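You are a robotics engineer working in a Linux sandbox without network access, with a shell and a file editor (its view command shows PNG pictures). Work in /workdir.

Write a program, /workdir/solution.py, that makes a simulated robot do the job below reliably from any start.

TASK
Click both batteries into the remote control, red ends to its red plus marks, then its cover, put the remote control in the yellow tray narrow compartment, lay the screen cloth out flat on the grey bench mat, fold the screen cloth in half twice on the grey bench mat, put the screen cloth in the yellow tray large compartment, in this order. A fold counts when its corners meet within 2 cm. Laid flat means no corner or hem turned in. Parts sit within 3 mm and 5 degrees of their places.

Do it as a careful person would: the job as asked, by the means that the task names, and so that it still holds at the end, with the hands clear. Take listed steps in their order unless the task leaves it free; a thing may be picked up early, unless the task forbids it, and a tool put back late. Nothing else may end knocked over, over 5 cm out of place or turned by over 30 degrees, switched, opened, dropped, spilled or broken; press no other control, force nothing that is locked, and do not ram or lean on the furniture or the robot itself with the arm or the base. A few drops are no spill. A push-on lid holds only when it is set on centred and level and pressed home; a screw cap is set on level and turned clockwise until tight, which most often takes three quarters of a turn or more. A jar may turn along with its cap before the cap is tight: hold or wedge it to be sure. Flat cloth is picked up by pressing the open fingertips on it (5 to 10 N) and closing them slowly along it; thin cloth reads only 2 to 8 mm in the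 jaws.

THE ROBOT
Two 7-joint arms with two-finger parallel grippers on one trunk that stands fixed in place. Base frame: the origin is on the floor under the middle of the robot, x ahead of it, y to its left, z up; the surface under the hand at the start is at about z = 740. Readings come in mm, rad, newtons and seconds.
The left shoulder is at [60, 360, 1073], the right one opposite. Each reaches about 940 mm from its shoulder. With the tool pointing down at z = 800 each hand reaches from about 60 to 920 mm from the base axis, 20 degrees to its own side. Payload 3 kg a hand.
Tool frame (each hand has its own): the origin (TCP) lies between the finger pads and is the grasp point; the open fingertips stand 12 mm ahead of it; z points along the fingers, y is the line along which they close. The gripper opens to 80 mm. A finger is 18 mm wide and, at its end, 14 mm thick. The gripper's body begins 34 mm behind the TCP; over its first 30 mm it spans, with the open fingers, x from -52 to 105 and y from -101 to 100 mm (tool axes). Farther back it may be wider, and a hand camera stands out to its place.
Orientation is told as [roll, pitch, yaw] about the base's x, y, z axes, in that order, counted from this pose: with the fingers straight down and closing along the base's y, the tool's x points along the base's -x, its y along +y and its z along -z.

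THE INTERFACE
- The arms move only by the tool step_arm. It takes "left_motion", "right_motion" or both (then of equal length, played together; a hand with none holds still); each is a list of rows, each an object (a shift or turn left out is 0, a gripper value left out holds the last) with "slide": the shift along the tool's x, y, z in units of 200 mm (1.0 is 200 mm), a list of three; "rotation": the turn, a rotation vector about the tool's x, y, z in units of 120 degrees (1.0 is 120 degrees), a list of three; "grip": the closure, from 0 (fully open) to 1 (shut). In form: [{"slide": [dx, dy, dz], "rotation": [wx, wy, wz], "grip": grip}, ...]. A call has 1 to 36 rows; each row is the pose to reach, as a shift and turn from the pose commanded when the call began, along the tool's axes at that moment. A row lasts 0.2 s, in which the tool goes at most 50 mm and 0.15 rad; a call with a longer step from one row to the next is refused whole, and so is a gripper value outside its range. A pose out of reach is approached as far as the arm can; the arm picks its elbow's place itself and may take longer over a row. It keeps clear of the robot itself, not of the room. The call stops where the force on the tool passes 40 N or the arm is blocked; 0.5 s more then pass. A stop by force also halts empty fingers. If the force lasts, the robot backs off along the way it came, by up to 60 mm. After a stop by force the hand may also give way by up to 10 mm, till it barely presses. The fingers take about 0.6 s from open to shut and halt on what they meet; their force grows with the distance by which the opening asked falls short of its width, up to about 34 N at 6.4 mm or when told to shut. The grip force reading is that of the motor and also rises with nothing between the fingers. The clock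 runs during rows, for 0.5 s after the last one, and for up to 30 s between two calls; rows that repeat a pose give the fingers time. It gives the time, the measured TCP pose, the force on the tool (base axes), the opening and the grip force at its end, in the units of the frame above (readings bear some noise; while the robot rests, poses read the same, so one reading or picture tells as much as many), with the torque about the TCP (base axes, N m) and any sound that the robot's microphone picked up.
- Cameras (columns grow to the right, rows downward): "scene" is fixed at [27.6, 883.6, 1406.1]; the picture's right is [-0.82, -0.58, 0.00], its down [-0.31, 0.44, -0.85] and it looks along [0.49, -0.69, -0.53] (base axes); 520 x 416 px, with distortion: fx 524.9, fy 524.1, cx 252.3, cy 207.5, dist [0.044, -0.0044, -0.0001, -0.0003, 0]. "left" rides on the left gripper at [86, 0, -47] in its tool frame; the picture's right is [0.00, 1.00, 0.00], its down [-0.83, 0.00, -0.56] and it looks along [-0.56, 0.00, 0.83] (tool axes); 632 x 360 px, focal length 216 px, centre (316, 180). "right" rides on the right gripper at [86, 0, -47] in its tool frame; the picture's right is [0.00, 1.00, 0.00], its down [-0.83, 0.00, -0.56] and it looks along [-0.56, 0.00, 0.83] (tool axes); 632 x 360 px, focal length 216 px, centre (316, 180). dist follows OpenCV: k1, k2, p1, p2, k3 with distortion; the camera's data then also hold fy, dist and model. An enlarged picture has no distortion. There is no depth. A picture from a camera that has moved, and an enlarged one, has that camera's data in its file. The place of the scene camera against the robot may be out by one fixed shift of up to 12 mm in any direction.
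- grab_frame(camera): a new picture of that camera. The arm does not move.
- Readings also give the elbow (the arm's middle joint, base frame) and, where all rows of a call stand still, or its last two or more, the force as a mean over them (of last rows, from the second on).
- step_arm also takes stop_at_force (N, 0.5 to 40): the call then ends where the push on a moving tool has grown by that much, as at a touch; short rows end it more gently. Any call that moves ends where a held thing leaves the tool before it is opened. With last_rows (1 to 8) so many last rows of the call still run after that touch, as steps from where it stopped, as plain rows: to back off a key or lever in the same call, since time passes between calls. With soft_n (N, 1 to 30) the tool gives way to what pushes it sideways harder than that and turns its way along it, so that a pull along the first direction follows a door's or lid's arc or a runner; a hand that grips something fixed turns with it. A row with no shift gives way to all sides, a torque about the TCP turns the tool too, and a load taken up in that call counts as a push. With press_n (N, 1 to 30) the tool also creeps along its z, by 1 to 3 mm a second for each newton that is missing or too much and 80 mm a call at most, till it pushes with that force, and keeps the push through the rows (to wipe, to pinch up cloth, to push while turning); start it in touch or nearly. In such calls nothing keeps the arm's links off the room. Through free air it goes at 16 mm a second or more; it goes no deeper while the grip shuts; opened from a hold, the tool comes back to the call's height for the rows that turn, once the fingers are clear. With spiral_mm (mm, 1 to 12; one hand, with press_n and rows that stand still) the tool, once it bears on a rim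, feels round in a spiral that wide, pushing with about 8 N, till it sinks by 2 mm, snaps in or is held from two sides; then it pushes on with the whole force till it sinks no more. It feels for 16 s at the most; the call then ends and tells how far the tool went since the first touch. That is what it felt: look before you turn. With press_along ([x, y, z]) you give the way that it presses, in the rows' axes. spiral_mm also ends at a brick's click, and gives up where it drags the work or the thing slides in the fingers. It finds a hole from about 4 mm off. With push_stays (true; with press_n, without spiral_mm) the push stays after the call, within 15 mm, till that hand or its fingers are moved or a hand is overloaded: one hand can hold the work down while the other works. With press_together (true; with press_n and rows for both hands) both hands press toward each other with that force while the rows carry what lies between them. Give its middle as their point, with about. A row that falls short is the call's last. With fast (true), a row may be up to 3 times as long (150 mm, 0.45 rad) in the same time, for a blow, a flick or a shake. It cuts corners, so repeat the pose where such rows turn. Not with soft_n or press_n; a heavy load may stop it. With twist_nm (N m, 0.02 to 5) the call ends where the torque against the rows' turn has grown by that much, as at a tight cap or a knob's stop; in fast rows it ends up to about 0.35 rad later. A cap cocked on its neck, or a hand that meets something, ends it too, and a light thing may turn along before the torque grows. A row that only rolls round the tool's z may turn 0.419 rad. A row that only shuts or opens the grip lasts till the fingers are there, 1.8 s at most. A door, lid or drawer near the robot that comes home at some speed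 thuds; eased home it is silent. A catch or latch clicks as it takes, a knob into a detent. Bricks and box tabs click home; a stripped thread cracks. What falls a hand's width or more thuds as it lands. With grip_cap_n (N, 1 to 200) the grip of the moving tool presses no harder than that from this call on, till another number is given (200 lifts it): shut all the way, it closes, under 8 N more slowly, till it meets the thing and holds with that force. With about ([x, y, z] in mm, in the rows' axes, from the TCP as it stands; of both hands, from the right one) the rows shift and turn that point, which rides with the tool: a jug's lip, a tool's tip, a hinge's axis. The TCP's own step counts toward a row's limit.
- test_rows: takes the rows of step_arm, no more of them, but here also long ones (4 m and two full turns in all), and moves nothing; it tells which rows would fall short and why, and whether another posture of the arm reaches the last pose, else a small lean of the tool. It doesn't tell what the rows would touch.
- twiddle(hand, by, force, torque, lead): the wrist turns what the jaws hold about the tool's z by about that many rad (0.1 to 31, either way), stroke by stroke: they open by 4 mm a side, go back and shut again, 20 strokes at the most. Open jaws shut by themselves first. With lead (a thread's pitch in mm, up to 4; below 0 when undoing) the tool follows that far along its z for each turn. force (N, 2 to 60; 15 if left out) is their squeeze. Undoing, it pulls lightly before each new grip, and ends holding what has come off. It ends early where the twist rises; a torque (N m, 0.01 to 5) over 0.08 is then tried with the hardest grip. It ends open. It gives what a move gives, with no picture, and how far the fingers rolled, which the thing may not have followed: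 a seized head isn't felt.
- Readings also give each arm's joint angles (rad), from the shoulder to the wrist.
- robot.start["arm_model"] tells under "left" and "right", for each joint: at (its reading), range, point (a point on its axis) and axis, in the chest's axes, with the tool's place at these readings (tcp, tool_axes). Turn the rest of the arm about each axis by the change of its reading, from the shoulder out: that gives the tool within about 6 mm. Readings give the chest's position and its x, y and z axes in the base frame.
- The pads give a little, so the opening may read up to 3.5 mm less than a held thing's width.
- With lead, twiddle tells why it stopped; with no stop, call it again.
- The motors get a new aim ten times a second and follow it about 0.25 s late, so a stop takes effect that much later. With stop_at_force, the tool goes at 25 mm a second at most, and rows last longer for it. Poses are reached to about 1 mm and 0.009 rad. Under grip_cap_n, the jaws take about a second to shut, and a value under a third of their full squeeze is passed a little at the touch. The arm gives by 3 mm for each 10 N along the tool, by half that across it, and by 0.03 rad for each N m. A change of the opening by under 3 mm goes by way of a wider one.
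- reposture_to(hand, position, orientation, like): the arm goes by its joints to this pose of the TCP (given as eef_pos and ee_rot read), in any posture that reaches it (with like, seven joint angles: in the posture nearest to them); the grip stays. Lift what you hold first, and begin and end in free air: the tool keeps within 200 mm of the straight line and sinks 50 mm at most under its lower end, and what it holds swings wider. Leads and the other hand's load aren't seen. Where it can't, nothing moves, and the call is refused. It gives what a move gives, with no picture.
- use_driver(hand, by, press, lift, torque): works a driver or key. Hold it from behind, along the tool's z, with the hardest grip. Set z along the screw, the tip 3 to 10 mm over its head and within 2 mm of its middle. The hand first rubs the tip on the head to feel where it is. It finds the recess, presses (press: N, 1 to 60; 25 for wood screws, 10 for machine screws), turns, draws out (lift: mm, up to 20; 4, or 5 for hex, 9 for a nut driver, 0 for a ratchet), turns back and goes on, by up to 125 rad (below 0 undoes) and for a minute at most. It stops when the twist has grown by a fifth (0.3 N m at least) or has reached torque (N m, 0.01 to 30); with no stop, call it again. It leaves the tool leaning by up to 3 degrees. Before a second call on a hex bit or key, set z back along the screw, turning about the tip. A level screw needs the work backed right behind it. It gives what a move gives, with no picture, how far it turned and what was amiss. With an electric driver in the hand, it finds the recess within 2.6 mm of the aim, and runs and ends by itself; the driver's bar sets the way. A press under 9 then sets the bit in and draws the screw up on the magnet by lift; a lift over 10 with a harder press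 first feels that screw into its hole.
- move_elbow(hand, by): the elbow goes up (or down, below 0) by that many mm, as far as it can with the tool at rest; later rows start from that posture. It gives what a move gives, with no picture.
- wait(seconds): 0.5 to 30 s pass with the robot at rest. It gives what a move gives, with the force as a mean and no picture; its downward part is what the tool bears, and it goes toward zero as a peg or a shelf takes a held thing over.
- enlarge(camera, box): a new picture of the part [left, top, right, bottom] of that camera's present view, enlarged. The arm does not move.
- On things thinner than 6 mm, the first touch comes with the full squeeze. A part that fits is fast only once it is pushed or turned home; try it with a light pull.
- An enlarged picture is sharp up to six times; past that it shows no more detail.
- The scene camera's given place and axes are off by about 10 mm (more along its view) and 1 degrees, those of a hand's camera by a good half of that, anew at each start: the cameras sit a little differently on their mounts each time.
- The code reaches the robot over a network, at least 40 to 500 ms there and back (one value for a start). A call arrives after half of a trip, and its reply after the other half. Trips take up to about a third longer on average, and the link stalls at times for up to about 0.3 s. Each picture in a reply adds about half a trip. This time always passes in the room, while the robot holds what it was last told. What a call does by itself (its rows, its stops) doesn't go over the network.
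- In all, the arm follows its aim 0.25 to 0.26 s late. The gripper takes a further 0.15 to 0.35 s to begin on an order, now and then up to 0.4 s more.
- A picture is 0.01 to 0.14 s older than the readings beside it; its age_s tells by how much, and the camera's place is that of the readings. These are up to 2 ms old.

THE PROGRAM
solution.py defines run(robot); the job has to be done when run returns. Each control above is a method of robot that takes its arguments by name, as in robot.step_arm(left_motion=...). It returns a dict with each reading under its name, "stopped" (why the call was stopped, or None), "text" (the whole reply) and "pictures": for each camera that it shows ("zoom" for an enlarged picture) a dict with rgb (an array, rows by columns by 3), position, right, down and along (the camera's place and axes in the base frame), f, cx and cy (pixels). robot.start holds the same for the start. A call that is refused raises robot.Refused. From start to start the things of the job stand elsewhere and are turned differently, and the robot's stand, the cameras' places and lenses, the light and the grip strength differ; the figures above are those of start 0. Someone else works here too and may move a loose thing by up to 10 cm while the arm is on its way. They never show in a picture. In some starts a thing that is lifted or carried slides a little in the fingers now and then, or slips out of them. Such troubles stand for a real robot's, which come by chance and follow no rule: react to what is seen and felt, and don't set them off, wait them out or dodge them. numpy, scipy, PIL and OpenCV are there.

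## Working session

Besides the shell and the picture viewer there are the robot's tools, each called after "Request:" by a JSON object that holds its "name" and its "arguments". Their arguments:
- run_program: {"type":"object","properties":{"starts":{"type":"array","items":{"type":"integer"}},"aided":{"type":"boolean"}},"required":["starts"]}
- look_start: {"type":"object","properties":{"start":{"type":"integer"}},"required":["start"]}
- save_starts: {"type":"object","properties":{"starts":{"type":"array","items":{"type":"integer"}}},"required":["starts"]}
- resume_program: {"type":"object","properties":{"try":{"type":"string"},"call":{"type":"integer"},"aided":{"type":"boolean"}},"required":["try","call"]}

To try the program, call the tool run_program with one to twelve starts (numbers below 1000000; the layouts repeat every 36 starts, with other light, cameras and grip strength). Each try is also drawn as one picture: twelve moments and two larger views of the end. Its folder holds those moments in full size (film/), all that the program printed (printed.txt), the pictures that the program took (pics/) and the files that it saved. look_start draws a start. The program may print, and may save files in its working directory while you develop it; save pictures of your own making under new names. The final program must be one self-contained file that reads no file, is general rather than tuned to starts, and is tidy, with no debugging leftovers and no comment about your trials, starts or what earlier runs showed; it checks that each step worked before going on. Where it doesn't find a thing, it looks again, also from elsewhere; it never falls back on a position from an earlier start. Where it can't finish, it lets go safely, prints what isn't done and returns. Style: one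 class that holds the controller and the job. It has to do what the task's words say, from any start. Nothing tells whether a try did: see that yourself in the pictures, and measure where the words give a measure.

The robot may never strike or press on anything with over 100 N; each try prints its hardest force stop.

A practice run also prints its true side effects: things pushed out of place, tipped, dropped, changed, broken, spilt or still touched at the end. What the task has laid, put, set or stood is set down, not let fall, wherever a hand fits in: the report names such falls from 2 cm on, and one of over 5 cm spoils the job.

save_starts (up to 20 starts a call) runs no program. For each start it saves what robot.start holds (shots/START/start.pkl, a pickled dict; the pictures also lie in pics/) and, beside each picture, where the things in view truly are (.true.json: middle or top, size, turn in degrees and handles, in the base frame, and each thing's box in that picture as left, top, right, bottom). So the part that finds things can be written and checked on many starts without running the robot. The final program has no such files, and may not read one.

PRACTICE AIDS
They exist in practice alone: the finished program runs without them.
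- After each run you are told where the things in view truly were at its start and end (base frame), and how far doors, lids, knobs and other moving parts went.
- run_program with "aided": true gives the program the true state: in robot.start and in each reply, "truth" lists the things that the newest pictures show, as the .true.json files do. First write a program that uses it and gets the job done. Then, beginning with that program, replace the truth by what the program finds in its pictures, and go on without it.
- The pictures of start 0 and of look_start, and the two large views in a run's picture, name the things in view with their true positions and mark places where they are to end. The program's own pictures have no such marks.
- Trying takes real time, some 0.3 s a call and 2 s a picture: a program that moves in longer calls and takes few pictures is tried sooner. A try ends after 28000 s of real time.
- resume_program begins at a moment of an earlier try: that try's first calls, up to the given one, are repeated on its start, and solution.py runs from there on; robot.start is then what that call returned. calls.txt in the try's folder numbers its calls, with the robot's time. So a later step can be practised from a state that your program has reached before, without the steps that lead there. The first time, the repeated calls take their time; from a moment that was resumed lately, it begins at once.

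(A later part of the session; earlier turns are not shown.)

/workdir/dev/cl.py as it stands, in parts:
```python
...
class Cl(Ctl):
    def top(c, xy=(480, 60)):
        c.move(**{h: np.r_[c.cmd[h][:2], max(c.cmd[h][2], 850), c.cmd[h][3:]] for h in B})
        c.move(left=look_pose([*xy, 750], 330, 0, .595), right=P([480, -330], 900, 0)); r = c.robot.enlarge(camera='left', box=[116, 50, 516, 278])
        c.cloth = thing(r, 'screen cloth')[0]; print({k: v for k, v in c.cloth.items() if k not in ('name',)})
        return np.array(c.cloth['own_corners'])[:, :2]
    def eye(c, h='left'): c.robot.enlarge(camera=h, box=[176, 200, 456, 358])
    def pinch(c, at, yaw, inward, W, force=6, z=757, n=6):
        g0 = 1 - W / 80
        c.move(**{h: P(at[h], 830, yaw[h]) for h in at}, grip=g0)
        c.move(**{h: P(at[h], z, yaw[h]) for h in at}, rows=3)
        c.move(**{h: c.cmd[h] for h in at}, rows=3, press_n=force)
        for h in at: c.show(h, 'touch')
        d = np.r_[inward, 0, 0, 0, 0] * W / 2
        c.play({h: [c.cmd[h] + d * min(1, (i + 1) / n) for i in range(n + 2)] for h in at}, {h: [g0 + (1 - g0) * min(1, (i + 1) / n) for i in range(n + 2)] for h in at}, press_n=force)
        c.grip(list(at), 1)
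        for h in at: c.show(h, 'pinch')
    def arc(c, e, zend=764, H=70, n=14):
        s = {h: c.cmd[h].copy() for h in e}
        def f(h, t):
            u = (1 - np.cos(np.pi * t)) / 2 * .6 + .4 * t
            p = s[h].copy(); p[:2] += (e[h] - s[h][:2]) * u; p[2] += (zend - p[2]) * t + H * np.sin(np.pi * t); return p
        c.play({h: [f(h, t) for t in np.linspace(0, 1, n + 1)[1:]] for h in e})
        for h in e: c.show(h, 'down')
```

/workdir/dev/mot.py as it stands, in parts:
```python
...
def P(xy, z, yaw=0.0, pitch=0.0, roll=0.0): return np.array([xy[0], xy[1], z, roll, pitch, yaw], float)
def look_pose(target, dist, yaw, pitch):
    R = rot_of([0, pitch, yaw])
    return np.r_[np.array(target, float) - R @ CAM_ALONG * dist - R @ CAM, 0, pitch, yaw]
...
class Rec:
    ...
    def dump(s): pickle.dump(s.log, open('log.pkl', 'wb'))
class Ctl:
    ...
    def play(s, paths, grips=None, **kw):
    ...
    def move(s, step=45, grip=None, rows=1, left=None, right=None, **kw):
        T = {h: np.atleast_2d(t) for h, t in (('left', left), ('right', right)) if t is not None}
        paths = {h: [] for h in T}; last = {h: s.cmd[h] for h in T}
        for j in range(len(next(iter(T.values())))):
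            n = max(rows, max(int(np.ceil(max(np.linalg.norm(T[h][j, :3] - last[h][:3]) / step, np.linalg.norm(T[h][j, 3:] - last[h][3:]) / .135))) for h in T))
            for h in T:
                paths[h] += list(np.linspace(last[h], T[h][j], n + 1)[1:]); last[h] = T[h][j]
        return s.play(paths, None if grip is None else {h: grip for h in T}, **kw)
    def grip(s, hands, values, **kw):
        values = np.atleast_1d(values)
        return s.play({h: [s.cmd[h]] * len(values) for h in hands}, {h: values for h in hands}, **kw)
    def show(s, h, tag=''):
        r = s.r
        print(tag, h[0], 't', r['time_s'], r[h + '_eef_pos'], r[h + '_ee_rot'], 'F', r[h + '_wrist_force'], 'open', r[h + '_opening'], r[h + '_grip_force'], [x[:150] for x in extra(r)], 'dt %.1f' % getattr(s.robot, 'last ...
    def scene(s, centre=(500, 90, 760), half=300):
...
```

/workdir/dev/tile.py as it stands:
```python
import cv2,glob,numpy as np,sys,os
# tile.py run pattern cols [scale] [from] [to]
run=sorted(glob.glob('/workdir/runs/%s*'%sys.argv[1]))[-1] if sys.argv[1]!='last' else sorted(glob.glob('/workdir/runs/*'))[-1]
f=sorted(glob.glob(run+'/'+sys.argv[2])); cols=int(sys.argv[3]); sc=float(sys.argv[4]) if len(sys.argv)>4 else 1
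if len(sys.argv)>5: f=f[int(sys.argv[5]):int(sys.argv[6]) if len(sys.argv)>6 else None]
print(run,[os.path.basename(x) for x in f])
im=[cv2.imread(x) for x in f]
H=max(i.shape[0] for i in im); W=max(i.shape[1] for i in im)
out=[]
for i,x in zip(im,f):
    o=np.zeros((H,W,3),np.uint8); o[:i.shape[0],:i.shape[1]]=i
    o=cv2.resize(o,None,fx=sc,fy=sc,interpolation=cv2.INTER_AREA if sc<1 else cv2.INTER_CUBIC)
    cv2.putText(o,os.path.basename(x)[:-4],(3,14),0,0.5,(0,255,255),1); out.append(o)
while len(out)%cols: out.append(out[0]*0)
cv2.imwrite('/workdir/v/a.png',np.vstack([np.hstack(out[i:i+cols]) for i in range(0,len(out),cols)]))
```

View /workdir/v/a.png

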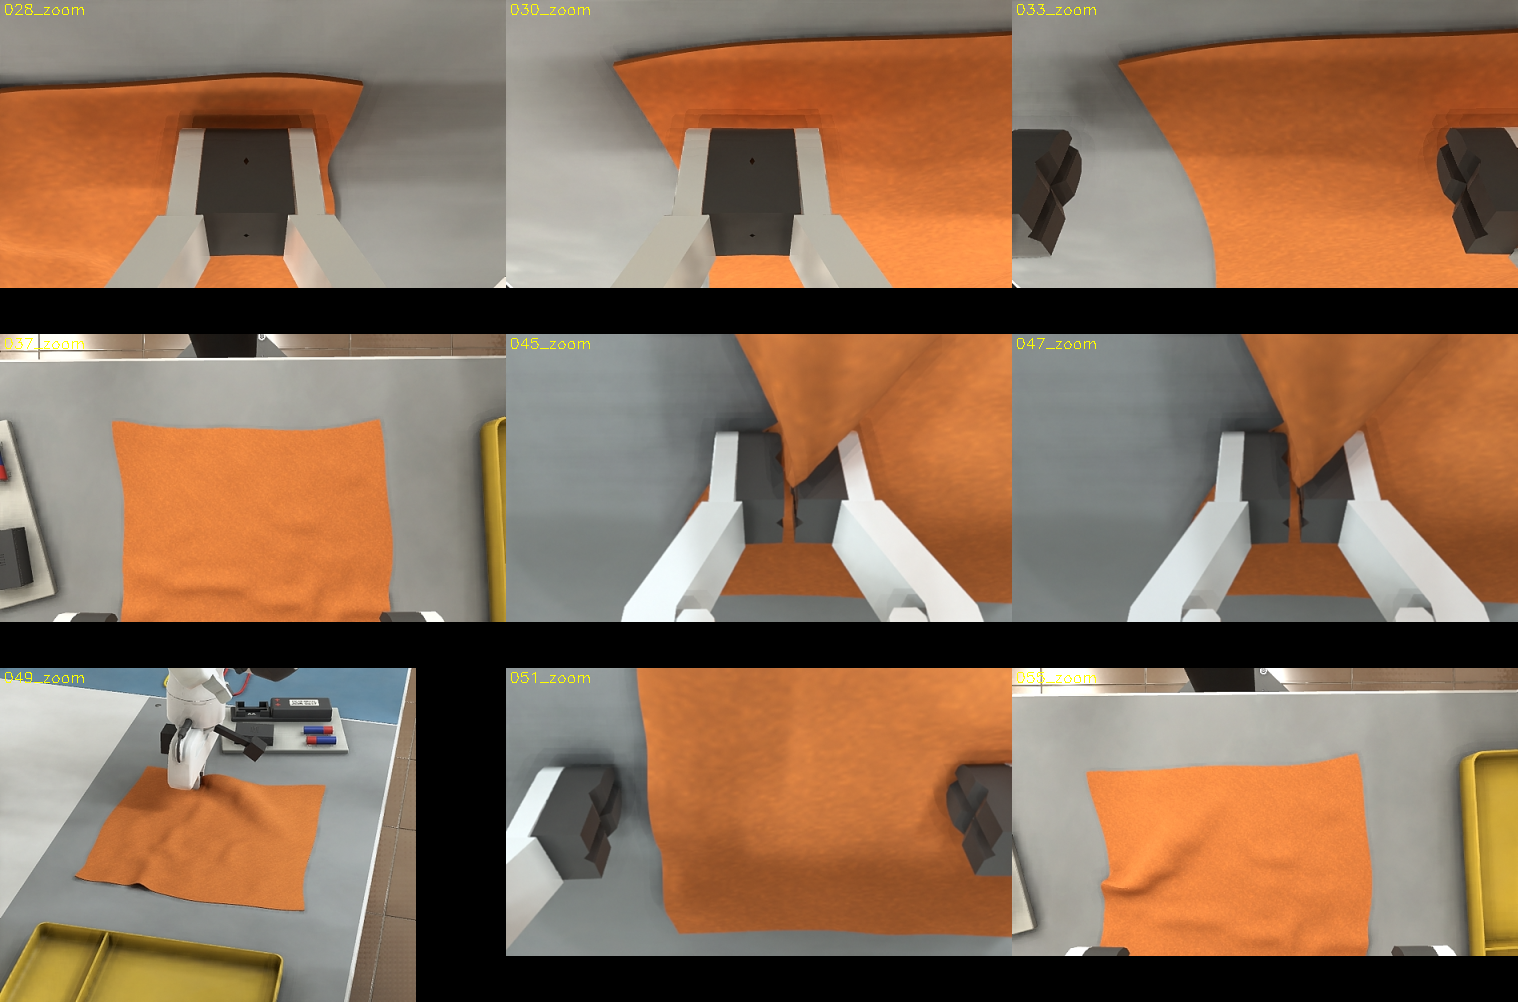

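```bash
cd /workdir
python3 - <<'E'
s=open('/workdir/dev/cl.py').read()
s=s.replace("        g0 = 1 - W / 80\n","        g0 = 1 - W / 80; n = int(W // 7)\n        if len(at) == 1: c.move(**{h: P([450, 420 if h == 'left' else -420], 950, 0) for h in B if h not in at})\n")
s=s.replace("        c.move(left=look_pose([*xy, 750], 330, 0, .595), right=P([480, -330], 900, 0));","        c.move(right=P([480, -330], 900, 0)); c.move(left=look_pose([*xy, 750], 330, 0, .595));")
open('/workdir/dev/cl.py','w').write(s)
E
cat > dev/e3.py <<'E'
def run(robot):
    robot = Rec(robot); c = Cl(robot)
    yaw = {'left': -np.pi / 2, 'right': np.pi / 2}
    K = np.array([[323.0, -99.0], [644.0, -96.0], [645.0, 222.0], [324.0, 216.0]])
    W = 38.0
    c.pinch({'left': K[2] + [-7 - W / 2, -16], 'right': K[1] + [-7 - W / 2, 16]}, yaw, [-1, 0], W); c.eye()
    c.arc({'left': K[3] + [W + 2, -16], 'right': K[0] + [W + 2, 16]}); c.eye()
    c.grip(B, [0, 0]); c.eye()
    K = c.top((420, 60))
    a = (K[0] + K[1]) / 2; b = (K[2] + K[3]) / 2
    W = 44
    c.pinch({'right': a + [60, 10 + W / 2]}, {'right': 0}, [0, 1], W, z=760); c.eye('right')
    c.arc({'right': b + [60, -W - 5]}, 768); c.eye('right'); c.scene()
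    c.grip(['right'], [0, 0]); c.eye('right')
    K = c.top((420, 100))
    robot.dump()
E
cat dev/mot.py dev/cl.py dev/e3.py > solution.py
```

```text
(no output)
```

Request:
{"name": "resume_program", "arguments": {"try": "010_start35", "call": 15, "aided": true}}

```text
start 35: the program ran to its end; ended at 73 s after 31 calls; force stops 0; side effects: none; picture: runs/013_start35/film.png
truly, at the start (base frame, mm): remote control middle [456.0, -308.0, 761.0], turned -165.0 degrees; battery middle [381.0, -260.0, 755.0], turned -165.0 degrees; battery middle [372.0, -225.0, 755.0], turned 15.0 degrees; battery cover middle [483.0, -216.0, 757.0], turned -171.0 degrees; yellow tray narrow compartment top [591.0, 453.0, 744.0], turned -87.0 degrees; screen cloth middle [539.0, 72.0, 753.0], its own corners [[446.0, -55.0, 741.0], [652.0, -11.0, 741.0], [627.0, 186.0, 744.0], [413.0, 145.0, 742.0]], 43% lying open; grey bench mat top [480.0, 111.0, 740.0], turned 0.0 degrees; yellow tray large compartment top [438.0, 446.0, 744.0], turned -87.0 degrees; remote board middle [445.0, -267.0, 745.0], turned 105.0 degrees; red loom middle [570.0, -436.0, 743.0]; red plug middle [547.0, -518.0, 745.0], turned -85.0 degrees; yellow loom middle [670.0, -436.0, 743.0]; red plug middle [593.0, -518.0, 745.0], turned -95.0 degrees; yellow plug middle [647.0, -518.0, 745.0], turned -76.0 degrees; yellow plug middle [693.0, -518.0, 745.0], turned -109.0 degrees
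truly, at the end (base frame, mm): remote control middle [456.0, -308.0, 761.0], turned -165.0 degrees; battery middle [381.0, -260.0, 755.0], turned -165.0 degrees; battery middle [372.0, -225.0, 755.0], turned 15.0 degrees; battery cover middle [483.0, -216.0, 757.0], turned -171.0 degrees; yellow tray narrow compartment top [591.0, 453.0, 744.0], turned -87.0 degrees; screen cloth middle [397.0, 112.0, 748.0], its own corners [[276.0, 16.0, 741.0], [391.0, 116.0, 777.0], [385.0, 211.0, 759.0], [330.0, 216.0, 742.0]], 34% lying open; grey bench mat top [480.0, 111.0, 740.0], turned 0.0 degrees; yellow tray large compartment top [438.0, 446.0, 744.0], turned -87.0 degrees; remote board middle [445.0, -267.0, 745.0], turned 105.0 degrees; red loom middle [570.0, -436.0, 743.0]; red plug middle [547.0, -518.0, 745.0], turned -85.0 degrees; red plug middle [593.0, -518.0, 745.0], turned -95.0 degrees; yellow loom middle [670.0, -436.0, 743.0]; yellow plug middle [647.0, -518.0, 745.0], turned -76.0 degrees; yellow tray middle [482.0, 448.0, 752.0], turned -87.0 degrees
touch l t 29.6 [618.5, 204.2, 754.0] [0.002, 0.002, -1.57] F [-2.2, 1.1, 8.3] open 38.4 1.1 [] dt 3.7
touch r t 29.6 [617.7, -79.4, 753.9] [-0.001, 0.004, 1.573] F [-1.3, -1.1, 7.2] open 38.0 0.3 [] dt 3.7
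pinch l t 32.5 [600.8, 203.2, 754.1] [0.001, -0.002, -1.571] F [1.0, 0.5, 7.6] open 2.3 15.2 [] dt 3.5
pinch r t 32.5 [599.9, -78.8, 753.9] [-0.002, 0.0, 1.574] F [2.1, 2.0, 6.3] open 2.2 14.5 [] dt 3.5
down l t 36.1 [362.0, 200.8, 760.7] [0.0, -0.002, -1.571] F [-0.5, 0.2, 0.3] open 2.3 14.7 [] dt 14.4
down r t 36.1 [361.3, -82.2, 762.6] [0.002, 0.002, 1.573] F [0.1, 0.7, 0.2] open 2.2 13.9 [] dt 14.4
{'centre': [398.0, 63.0, 744.0], 'corners': [[463.0, 227.0, 756.0], [330.0, 216.0, 742.0], [322.0, -100.0, 741.0], [466.0, -92.0, 741.0]], 'top_z': 771.0, 'own_corners': [[322.0, -100.0, 741.0], [325.0, -83.0, 766.0], [388.0, 209.0, 754.0], [330.0, 216.0, 742.0]], 'lies_open': 0.47}
touch r t 55.6 [383.9, -61.6, 754.3] [-0.007, 0.0, -0.005] F [-5.6, -4.1, 18.1] open 43.8 0.9 [] dt 4.3
pinch r t 58.7 [383.7, -39.7, 754.5] [-0.005, 0.003, -0.005] F [1.1, -1.9, 5.7] open 2.2 40.4 [] dt 2.5
down r t 62.4 [417.5, 164.1, 766.7] [-0.003, 0.003, -0.005] F [-0.1, 0.6, 1.9] open 2.2 39.8 [] dt 12.3
  cloth {'centre': [396.0, 116.0, 749.0], 'top_z': 779.0, 'own_corners': [[277.0, 17.0, 741.0], [397.0, 131.0, 779.0], [384.0, 213.0, 758.0], [330.0, 216.0, 742.0]], 'lies_open': 0.33}
{'centre': [397.0, 112.0, 748.0], 'corners': [[464.0, 227.0, 756.0], [330.0, 216.0, 742.0], [276.0, 16.0, 741.0], [475.0, 53.0, 750.0]], 'top_z': 780.0, 'own_corners': [[276.0, 16.0, 741.0], [391.0, 116.0, 777.0], [385.0, 211.0, 759.0], [330.0, 216.0, 742.0]], 'lies_open': 0.34}
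```

```bash
cd /workdir; python3 dev/tile.py last 'pics/*zoom.png' 3 0.8
```

```text
/workdir/runs/013_start35 ['028_zoom.png', '030_zoom.png', '033_zoom.png', '038_zoom.png', '047_zoom.png', '050_zoom.png', '052_zoom.png', '054_zoom.png', '059_zoom.png']
```

View /workdir/v/a.png

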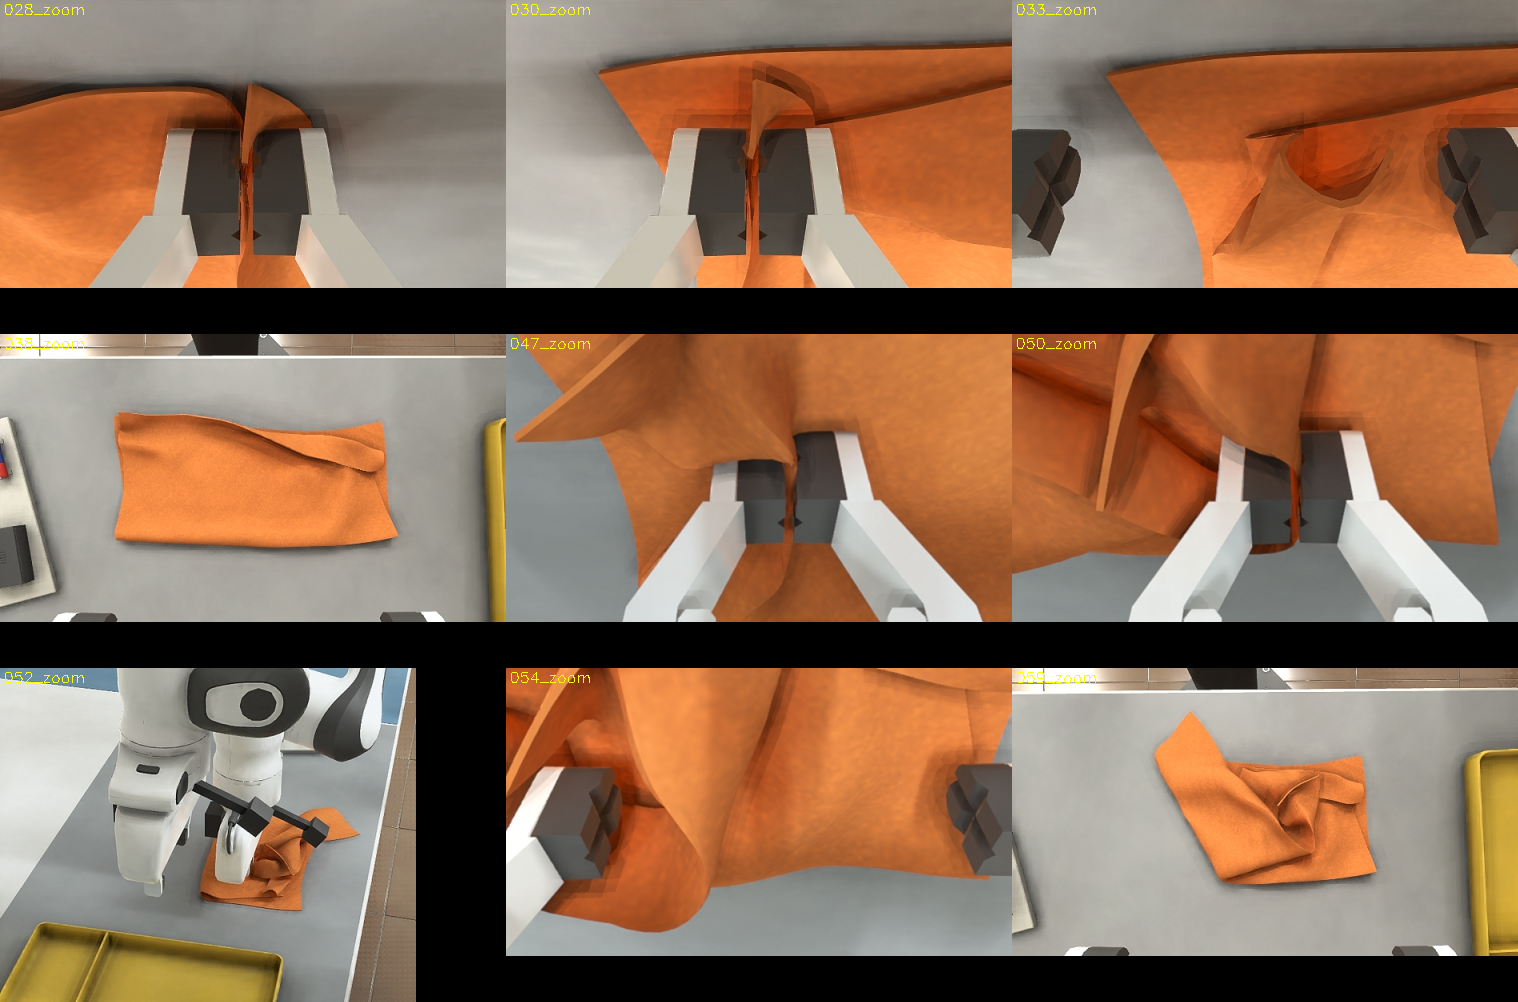

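```bash
cd /workdir
python3 - <<'E'
import cv2,json,numpy as np
for f in ('runs/010_start35/pics/019_zoom','runs/010_start35/pics/036_zoom'):
    im=cv2.imread(f+'.png').astype(int); j=json.load(open(f+'.json'))
    m=((im[...,2]-im[...,1]>45)&(im[...,1]>im[...,0])).astype(np.uint8)
    c=max(cv2.findContours(m,0,1)[0],key=cv2.contourArea)[:,0]
    d=np.c_[(c-[j['cx'],j['cy']])/j['f'],np.ones(len(c))]@np.array([j['right'],j['down'],j['along']]); p=j['position']+d*((742-j['position'][2])/d[:,2:])
    p=p[:,:2].astype(np.float32); print(np.sqrt(cv2.contourArea(p)), cv2.arcLength(cv2.approxPolyDP(p,1.5,True),True)/4, p.min(0),p.max(0))
    for y in range(-80,220,40): s=p[abs(p[:,1]-y)<1.5]; print(round(np.ptp(s[:,0])),end=' ')
    for x in range(345,640,40): s=p[abs(p[:,0]-x)<1.5]; print(round(np.ptp(s[:,1])),end=' ')
    print()
E
cat > dev/e3.py <<'E'
def run(robot):
    robot = Rec(robot); c = Cl(robot)
    yaw = {'left': -np.pi / 2, 'right': np.pi / 2}
    K = np.array([[323.0, -99.0], [644.0, -96.0], [645.0, 222.0], [324.0, 216.0]])
    W = 38.0
    c.pinch({'left': K[2] + [-7 - W / 2, -16], 'right': K[1] + [-7 - W / 2, 16]}, yaw, [-1, 0], W)
    c.arc({'left': K[3] + [W + 6, -16], 'right': K[0] + [W + 6, 16]}, zend=763); c.eye()
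    c.play({h: [c.cmd[h] + [-8 * i, 0, 0, 0, 0, 0] for i in range(1, 5)] for h in B}, {h: [.8, .6, .4, .2] for h in B}); c.eye()
    c.move(**{h: c.cmd[h] + [-25, 0, 0, 0, 0, 0] for h in B}, step=10); c.eye()
    c.move(**{h: c.cmd[h] + [-25, 0, 0, 0, 0, 0] for h in B}, step=10); c.eye()
    K = c.top((420, 60))
    robot.dump()
E
cat dev/mot.py dev/cl.py dev/e3.py > solution.py
```

```text
322.6738768210514 329.072329223156 [ 316.4559   -106.884094] [650.939   232.04573]
326 318 318 322 322 316 318 326 326 322 322 327 327 321 323 330 
314.15085004541714 325.0219042301178 [ 315.30374 -107.41721] [650.3593  228.98616]
315 307 306 312 314 312 316 326 320 307 307 313 314 313 318 328 
```

Request:
{"name": "resume_program", "arguments": {"try": "010_start35", "call": 15, "aided": true}}

```text
start 35: the program ran to its end; ended at 46 s after 17 calls; force stops 0; side effects: none; picture: runs/014_start35/film.png
truly, at the start (base frame, mm): remote control middle [456.0, -308.0, 761.0], turned -165.0 degrees; battery middle [381.0, -260.0, 755.0], turned -165.0 degrees; battery middle [372.0, -225.0, 755.0], turned 15.0 degrees; battery cover middle [483.0, -216.0, 757.0], turned -171.0 degrees; yellow tray narrow compartment top [591.0, 453.0, 744.0], turned -87.0 degrees; screen cloth middle [539.0, 72.0, 753.0], its own corners [[446.0, -55.0, 741.0], [652.0, -11.0, 741.0], [627.0, 186.0, 744.0], [413.0, 145.0, 742.0]], 43% lying open; grey bench mat top [480.0, 111.0, 740.0], turned 0.0 degrees; yellow tray large compartment top [438.0, 446.0, 744.0], turned -87.0 degrees; remote board middle [445.0, -267.0, 745.0], turned 105.0 degrees; red loom middle [570.0, -436.0, 743.0]; red plug middle [547.0, -518.0, 745.0], turned -85.0 degrees; yellow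 loom middle [670.0, -436.0, 743.0]; red plug middle [593.0, -518.0, 745.0], turned -95.0 degrees; yellow plug middle [647.0, -518.0, 745.0], turned -76.0 degrees; yellow plug middle [693.0, -518.0, 745.0], turned -109.0 degrees
truly, at the end (base frame, mm): remote control middle [456.0, -308.0, 761.0], turned -165.0 degrees; battery middle [381.0, -260.0, 755.0], turned -165.0 degrees; battery middle [372.0, -225.0, 755.0], turned 15.0 degrees; battery cover middle [483.0, -216.0, 757.0], turned -171.0 degrees; yellow tray narrow compartment top [591.0, 453.0, 744.0], turned -87.0 degrees; screen cloth middle [380.0, 59.0, 744.0], its own corners [[290.0, -89.0, 741.0], [292.0, -93.0, 756.0], [304.0, 206.0, 752.0], [336.0, 219.0, 742.0]], 52% lying open; grey bench mat top [480.0, 111.0, 740.0], turned 0.0 degrees; yellow tray large compartment top [438.0, 446.0, 744.0], turned -87.0 degrees; remote board middle [445.0, -267.0, 745.0], turned 105.0 degrees; red loom middle [570.0, -436.0, 743.0]; red plug middle [547.0, -518.0, 745.0], turned -85.0 degrees; red plug middle [593.0, -518.0, 745.0], turned -95.0 degrees; yellow loom middle [670.0, -436.0, 743.0]; yellow plug middle [647.0, -518.0, 745.0], turned -76.0 degrees; yellow plug middle [693.0, -518.0, 745.0], turned -109.0 degrees; yellow tray middle [482.0, 448.0, 752.0], turned -87.0 degrees
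touch l t 29.1 [618.4, 203.8, 753.9] [0.0, 0.0, -1.571] F [-2.0, 1.2, 7.1] open 38.0 0.0 [] dt 3.9
touch r t 29.1 [617.6, -79.8, 754.2] [0.0, 0.002, 1.573] F [-1.9, -0.5, 5.6] open 37.9 0.1 [] dt 3.9
pinch l t 32.4 [600.9, 201.9, 754.0] [0.005, -0.003, -1.571] F [2.4, -2.0, 7.1] open 2.8 16.0 [] dt 3.8
pinch r t 32.4 [599.3, -78.5, 754.1] [0.002, 0.004, 1.574] F [-0.3, 1.3, 7.2] open 2.6 40.0 [] dt 3.8
down l t 35.8 [365.4, 201.0, 760.8] [0.0, -0.003, -1.571] F [0.3, -3.5, -0.3] open 2.8 16.2 [] dt 12.4
down r t 35.8 [366.2, -81.9, 761.3] [-0.002, 0.003, 1.574] F [-1.1, 1.3, 2.1] open 2.6 39.6 [] dt 12.4
REACH ['left hand out of reach, approached as far as the arm can: row 1 (row 1: joint 4 at its end (1 is at the shoulder); short by 10.0 mm and 0.0 rad)']
REACH ['left hand out of reach, approached as far as the arm can: row 1 (row 1: joint 4 at its end (1 is at the shoulder); short by 10.0 mm and 0.0 rad)']
REACH ["left hand out of reach, approached as far as the arm can: row 1 (row 1: the arm would meet the robot's body; short by 21.0 mm and 0.122 rad)"]
{'centre': [380.0, 59.0, 744.0], 'corners': [[304.0, 206.0, 752.0], [292.0, -93.0, 756.0], [434.0, -102.0, 741.0], [471.0, 216.0, 757.0]], 'top_z': 760.0, 'own_corners': [[290.0, -89.0, 741.0], [292.0, -93.0, 756.0], [304.0, 206.0, 752.0], [336.0, 219.0, 742.0]], 'lies_open': 0.52}
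```

```bash
cd /workdir; python3 dev/tile.py last 'pics/*zoom.png' 3 0.8; tail -4 $(ls -d runs/* | tail -1)/calls.txt
```

```text
/workdir/runs/014_start35 ['029_zoom.png', '032_zoom.png', '034_zoom.png', '036_zoom.png', '041_zoom.png']
29 42.0 s step_arm
30 45.0 s step_arm
31 45.8 s step_arm
32 45.9 s enlarge
```

View /workdir/v/a.png

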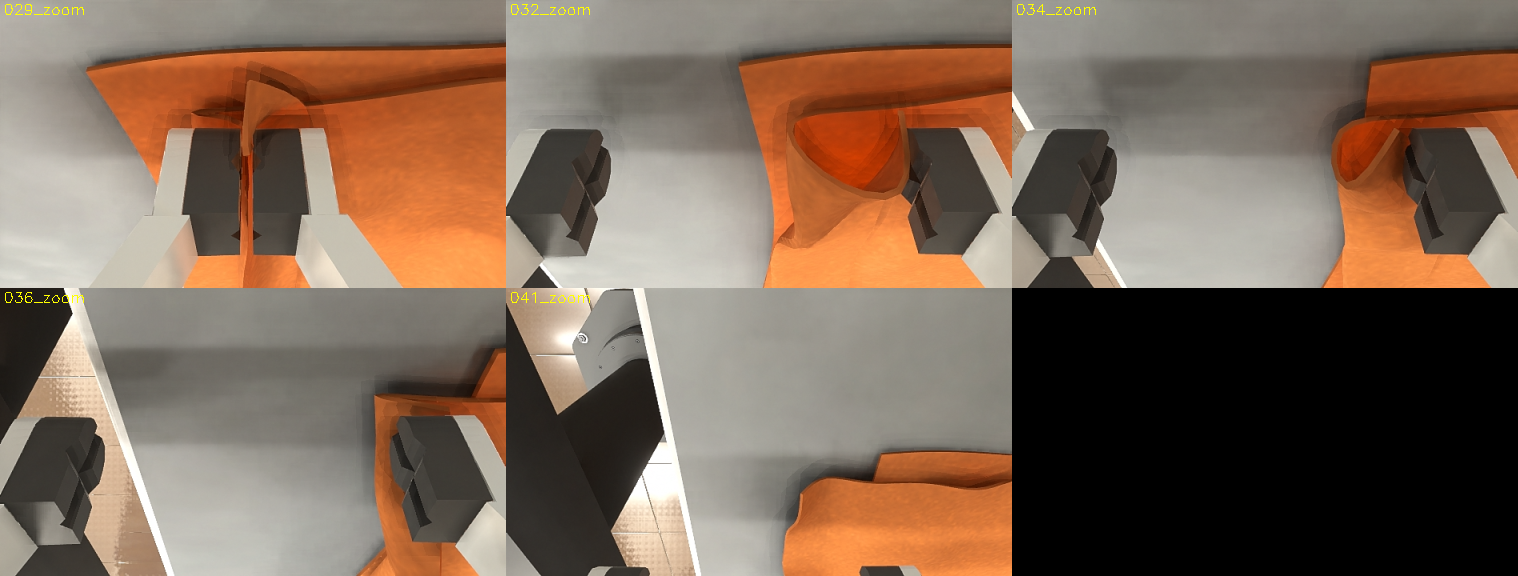

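```bash
cd /workdir
cat > dev/e4.py <<'E'
def run(robot):
    robot = Rec(robot); c = Cl(robot); h = 'right'
    c.move(**{k: c.cmd[k] + [0, 0, 80, 0, 0, 0] for k in B})
    c.move(left=P([450, 420], 950, 0))
    for xy in ([560, 0], [380, 60]):
        c.move(right=P(xy, 800, 0), grip=.5); c.move(right=P(xy, 757, 0), rows=3); o = []
        for z in (755, 754, 753, 752, 750, 748, 746):
            c.move(right=P(xy, z, 0)); o.append((c.r['right_eef_pos'][2], c.r['right_wrist_force'][2]))
        print(o)
        c.move(right=P(xy, 800, 0))
    def test(xy, W, F, n, yaw=0):
        g0 = 1 - W / 80
        c.move(right=P(xy, 790, yaw), grip=g0); c.move(right=P(xy, 755, yaw), rows=3)
        c.move(right=c.cmd[h], rows=3, press_n=F)
        c.grip([h], list(np.linspace(g0, 1, n + 1)[1:]) + [1, 1], press_n=F); c.show(h, f'W{W} F{F} n{n}'); c.eye(h)
        c.grip([h], list(np.linspace(1, g0, 5)[1:]) + [g0], press_n=F)
        c.move(right=P(xy, 790, yaw))
    test([385, 50], 78, 8, 10)
    test([385, 50], 78, 20, 10)
    test([385, 50], 50, 25, 20)
    test([385, -97 + 25 - 10], 50, 10, 7)
    test([385, -97 + 25 + 3], 50, 10, 7)
    test([450 - 25 + 5, 50], 50, 10, 7, np.pi / 2)
    robot.dump()
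E
cat dev/mot.py dev/cl.py dev/e4.py > solution.py
```

```text
(no output)
```

Request:
{"name": "resume_program", "arguments": {"try": "014_start35", "call": 28, "aided": true}}

```text
start 35: the program ran to its end; ended at 139 s after 64 calls; force stops 1, the hardest at 40 N; side effects: none; picture: runs/015_start35/film.png
truly, at the start (base frame, mm): remote control middle [456.0, -308.0, 761.0], turned -165.0 degrees; battery middle [381.0, -260.0, 755.0], turned -165.0 degrees; battery middle [372.0, -225.0, 755.0], turned 15.0 degrees; battery cover middle [483.0, -216.0, 757.0], turned -171.0 degrees; yellow tray narrow compartment top [591.0, 453.0, 744.0], turned -87.0 degrees; screen cloth middle [539.0, 72.0, 753.0], its own corners [[446.0, -55.0, 741.0], [652.0, -11.0, 741.0], [627.0, 186.0, 744.0], [413.0, 145.0, 742.0]], 43% lying open; grey bench mat top [480.0, 111.0, 740.0], turned 0.0 degrees; yellow tray large compartment top [438.0, 446.0, 744.0], turned -87.0 degrees; remote board middle [445.0, -267.0, 745.0], turned 105.0 degrees; red loom middle [570.0, -436.0, 743.0]; red plug middle [547.0, -518.0, 745.0], turned -85.0 degrees; yellow loom middle [670.0, -436.0, 743.0]; red plug middle [593.0, -518.0, 745.0], turned -95.0 degrees; yellow plug middle [647.0, -518.0, 745.0], turned -76.0 degrees; yellow plug middle [693.0, -518.0, 745.0], turned -109.0 degrees
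truly, at the end (base frame, mm): remote control middle [456.0, -308.0, 761.0], turned -165.0 degrees; battery middle [381.0, -260.0, 755.0], turned -165.0 degrees; yellow tray narrow compartment top [591.0, 453.0, 744.0], turned -87.0 degrees; screen cloth middle [389.0, 51.0, 745.0], its own corners [[296.0, -90.0, 741.0], [290.0, -89.0, 748.0], [309.0, 188.0, 747.0], [346.0, 205.0, 742.0]], 51% lying open; grey bench mat top [480.0, 111.0, 740.0], turned 0.0 degrees; yellow tray large compartment top [438.0, 446.0, 744.0], turned -87.0 degrees; remote board middle [445.0, -267.0, 745.0], turned 105.0 degrees; yellow tray middle [482.0, 448.0, 752.0], turned -87.0 degrees
REACH ['left hand out of reach, approached as far as the arm can: row 1 (row 1: joint 4 at its end (1 is at the shoulder); short by 6.0 mm and 0.0 rad)']
REACH ['left hand out of reach, approached as far as the arm can: row 1 (row 1: joint 4 at its end (1 is at the shoulder); short by 6.0 mm and 0.0 rad)']
REACH ["left hand out of reach, approached as far as the arm can: row 1 (row 1: the arm would meet the robot's body; short by 27.0 mm and 0.14 rad)"]
[(754.2, -0.4), (752.8, -0.4), (752.4, 0.8), (752.2, 1.4), (752.2, 9.3), (752.2, 14.1), (752.2, 19.6)]
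[(756.8, -1.8), (755.4, 0.0), (754.9, 1.4), (754.6, 2.7), (754.4, 6.0), (754.2, 12.7), (754.1, 31.1)]
W78 F8 n10 r t 73.6 [386.4, 52.4, 754.5] [0.002, -0.007, 0.002] F [0.3, 0.4, 6.7] open 3.3 36.6 [] dt 18.1
W78 F20 n10 r t 82.8 [385.5, 51.0, 754.9] [-0.002, -0.005, 0.0] F [0.0, 0.4, 1.4] open 35.9 0.0 ['stopped in row 5 (right hand): the held thing left the tool; the commanded pose is now the measured one'] dt 9.7
W50 F25 n20 r t 98.9 [387.0, 51.8, 754.1] [0.0, -0.004, -0.005] F [-0.9, -1.8, 24.0] open 3.2 40.0 [] dt 40.3
W50 F10 n7 r t 109.4 [387.0, -80.3, 754.4] [-0.002, 0.0, 0.0] F [-1.3, 2.8, 9.8] open 2.5 39.9 [] dt 13.2
W50 F10 n7 r t 124.3 [385.3, -67.3, 754.0] [0.004, -0.005, 0.002] F [-0.6, 2.2, 13.5] open 7.3 4.3 [] dt 34.9
W50 F10 n7 r t 135.6 [430.5, 51.2, 754.7] [0.002, 0.007, 1.574] F [0.4, -0.5, 2.6] open 12.8 0.1 ['stops so far: 1, the hardest at 40 N', 'stopped in row 5 (right hand): the held thing left the tool; the commanded pose is now the measured one'] dt 14.8
```

```bash
cd /workdir; python3 dev/tile.py last 'pics/*zoom.png' 3 0.7 -6
```

```text
/workdir/runs/015_start35 ['070_zoom.png', '078_zoom.png', '087_zoom.png', '095_zoom.png', '104_zoom.png', '112_zoom.png']
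```

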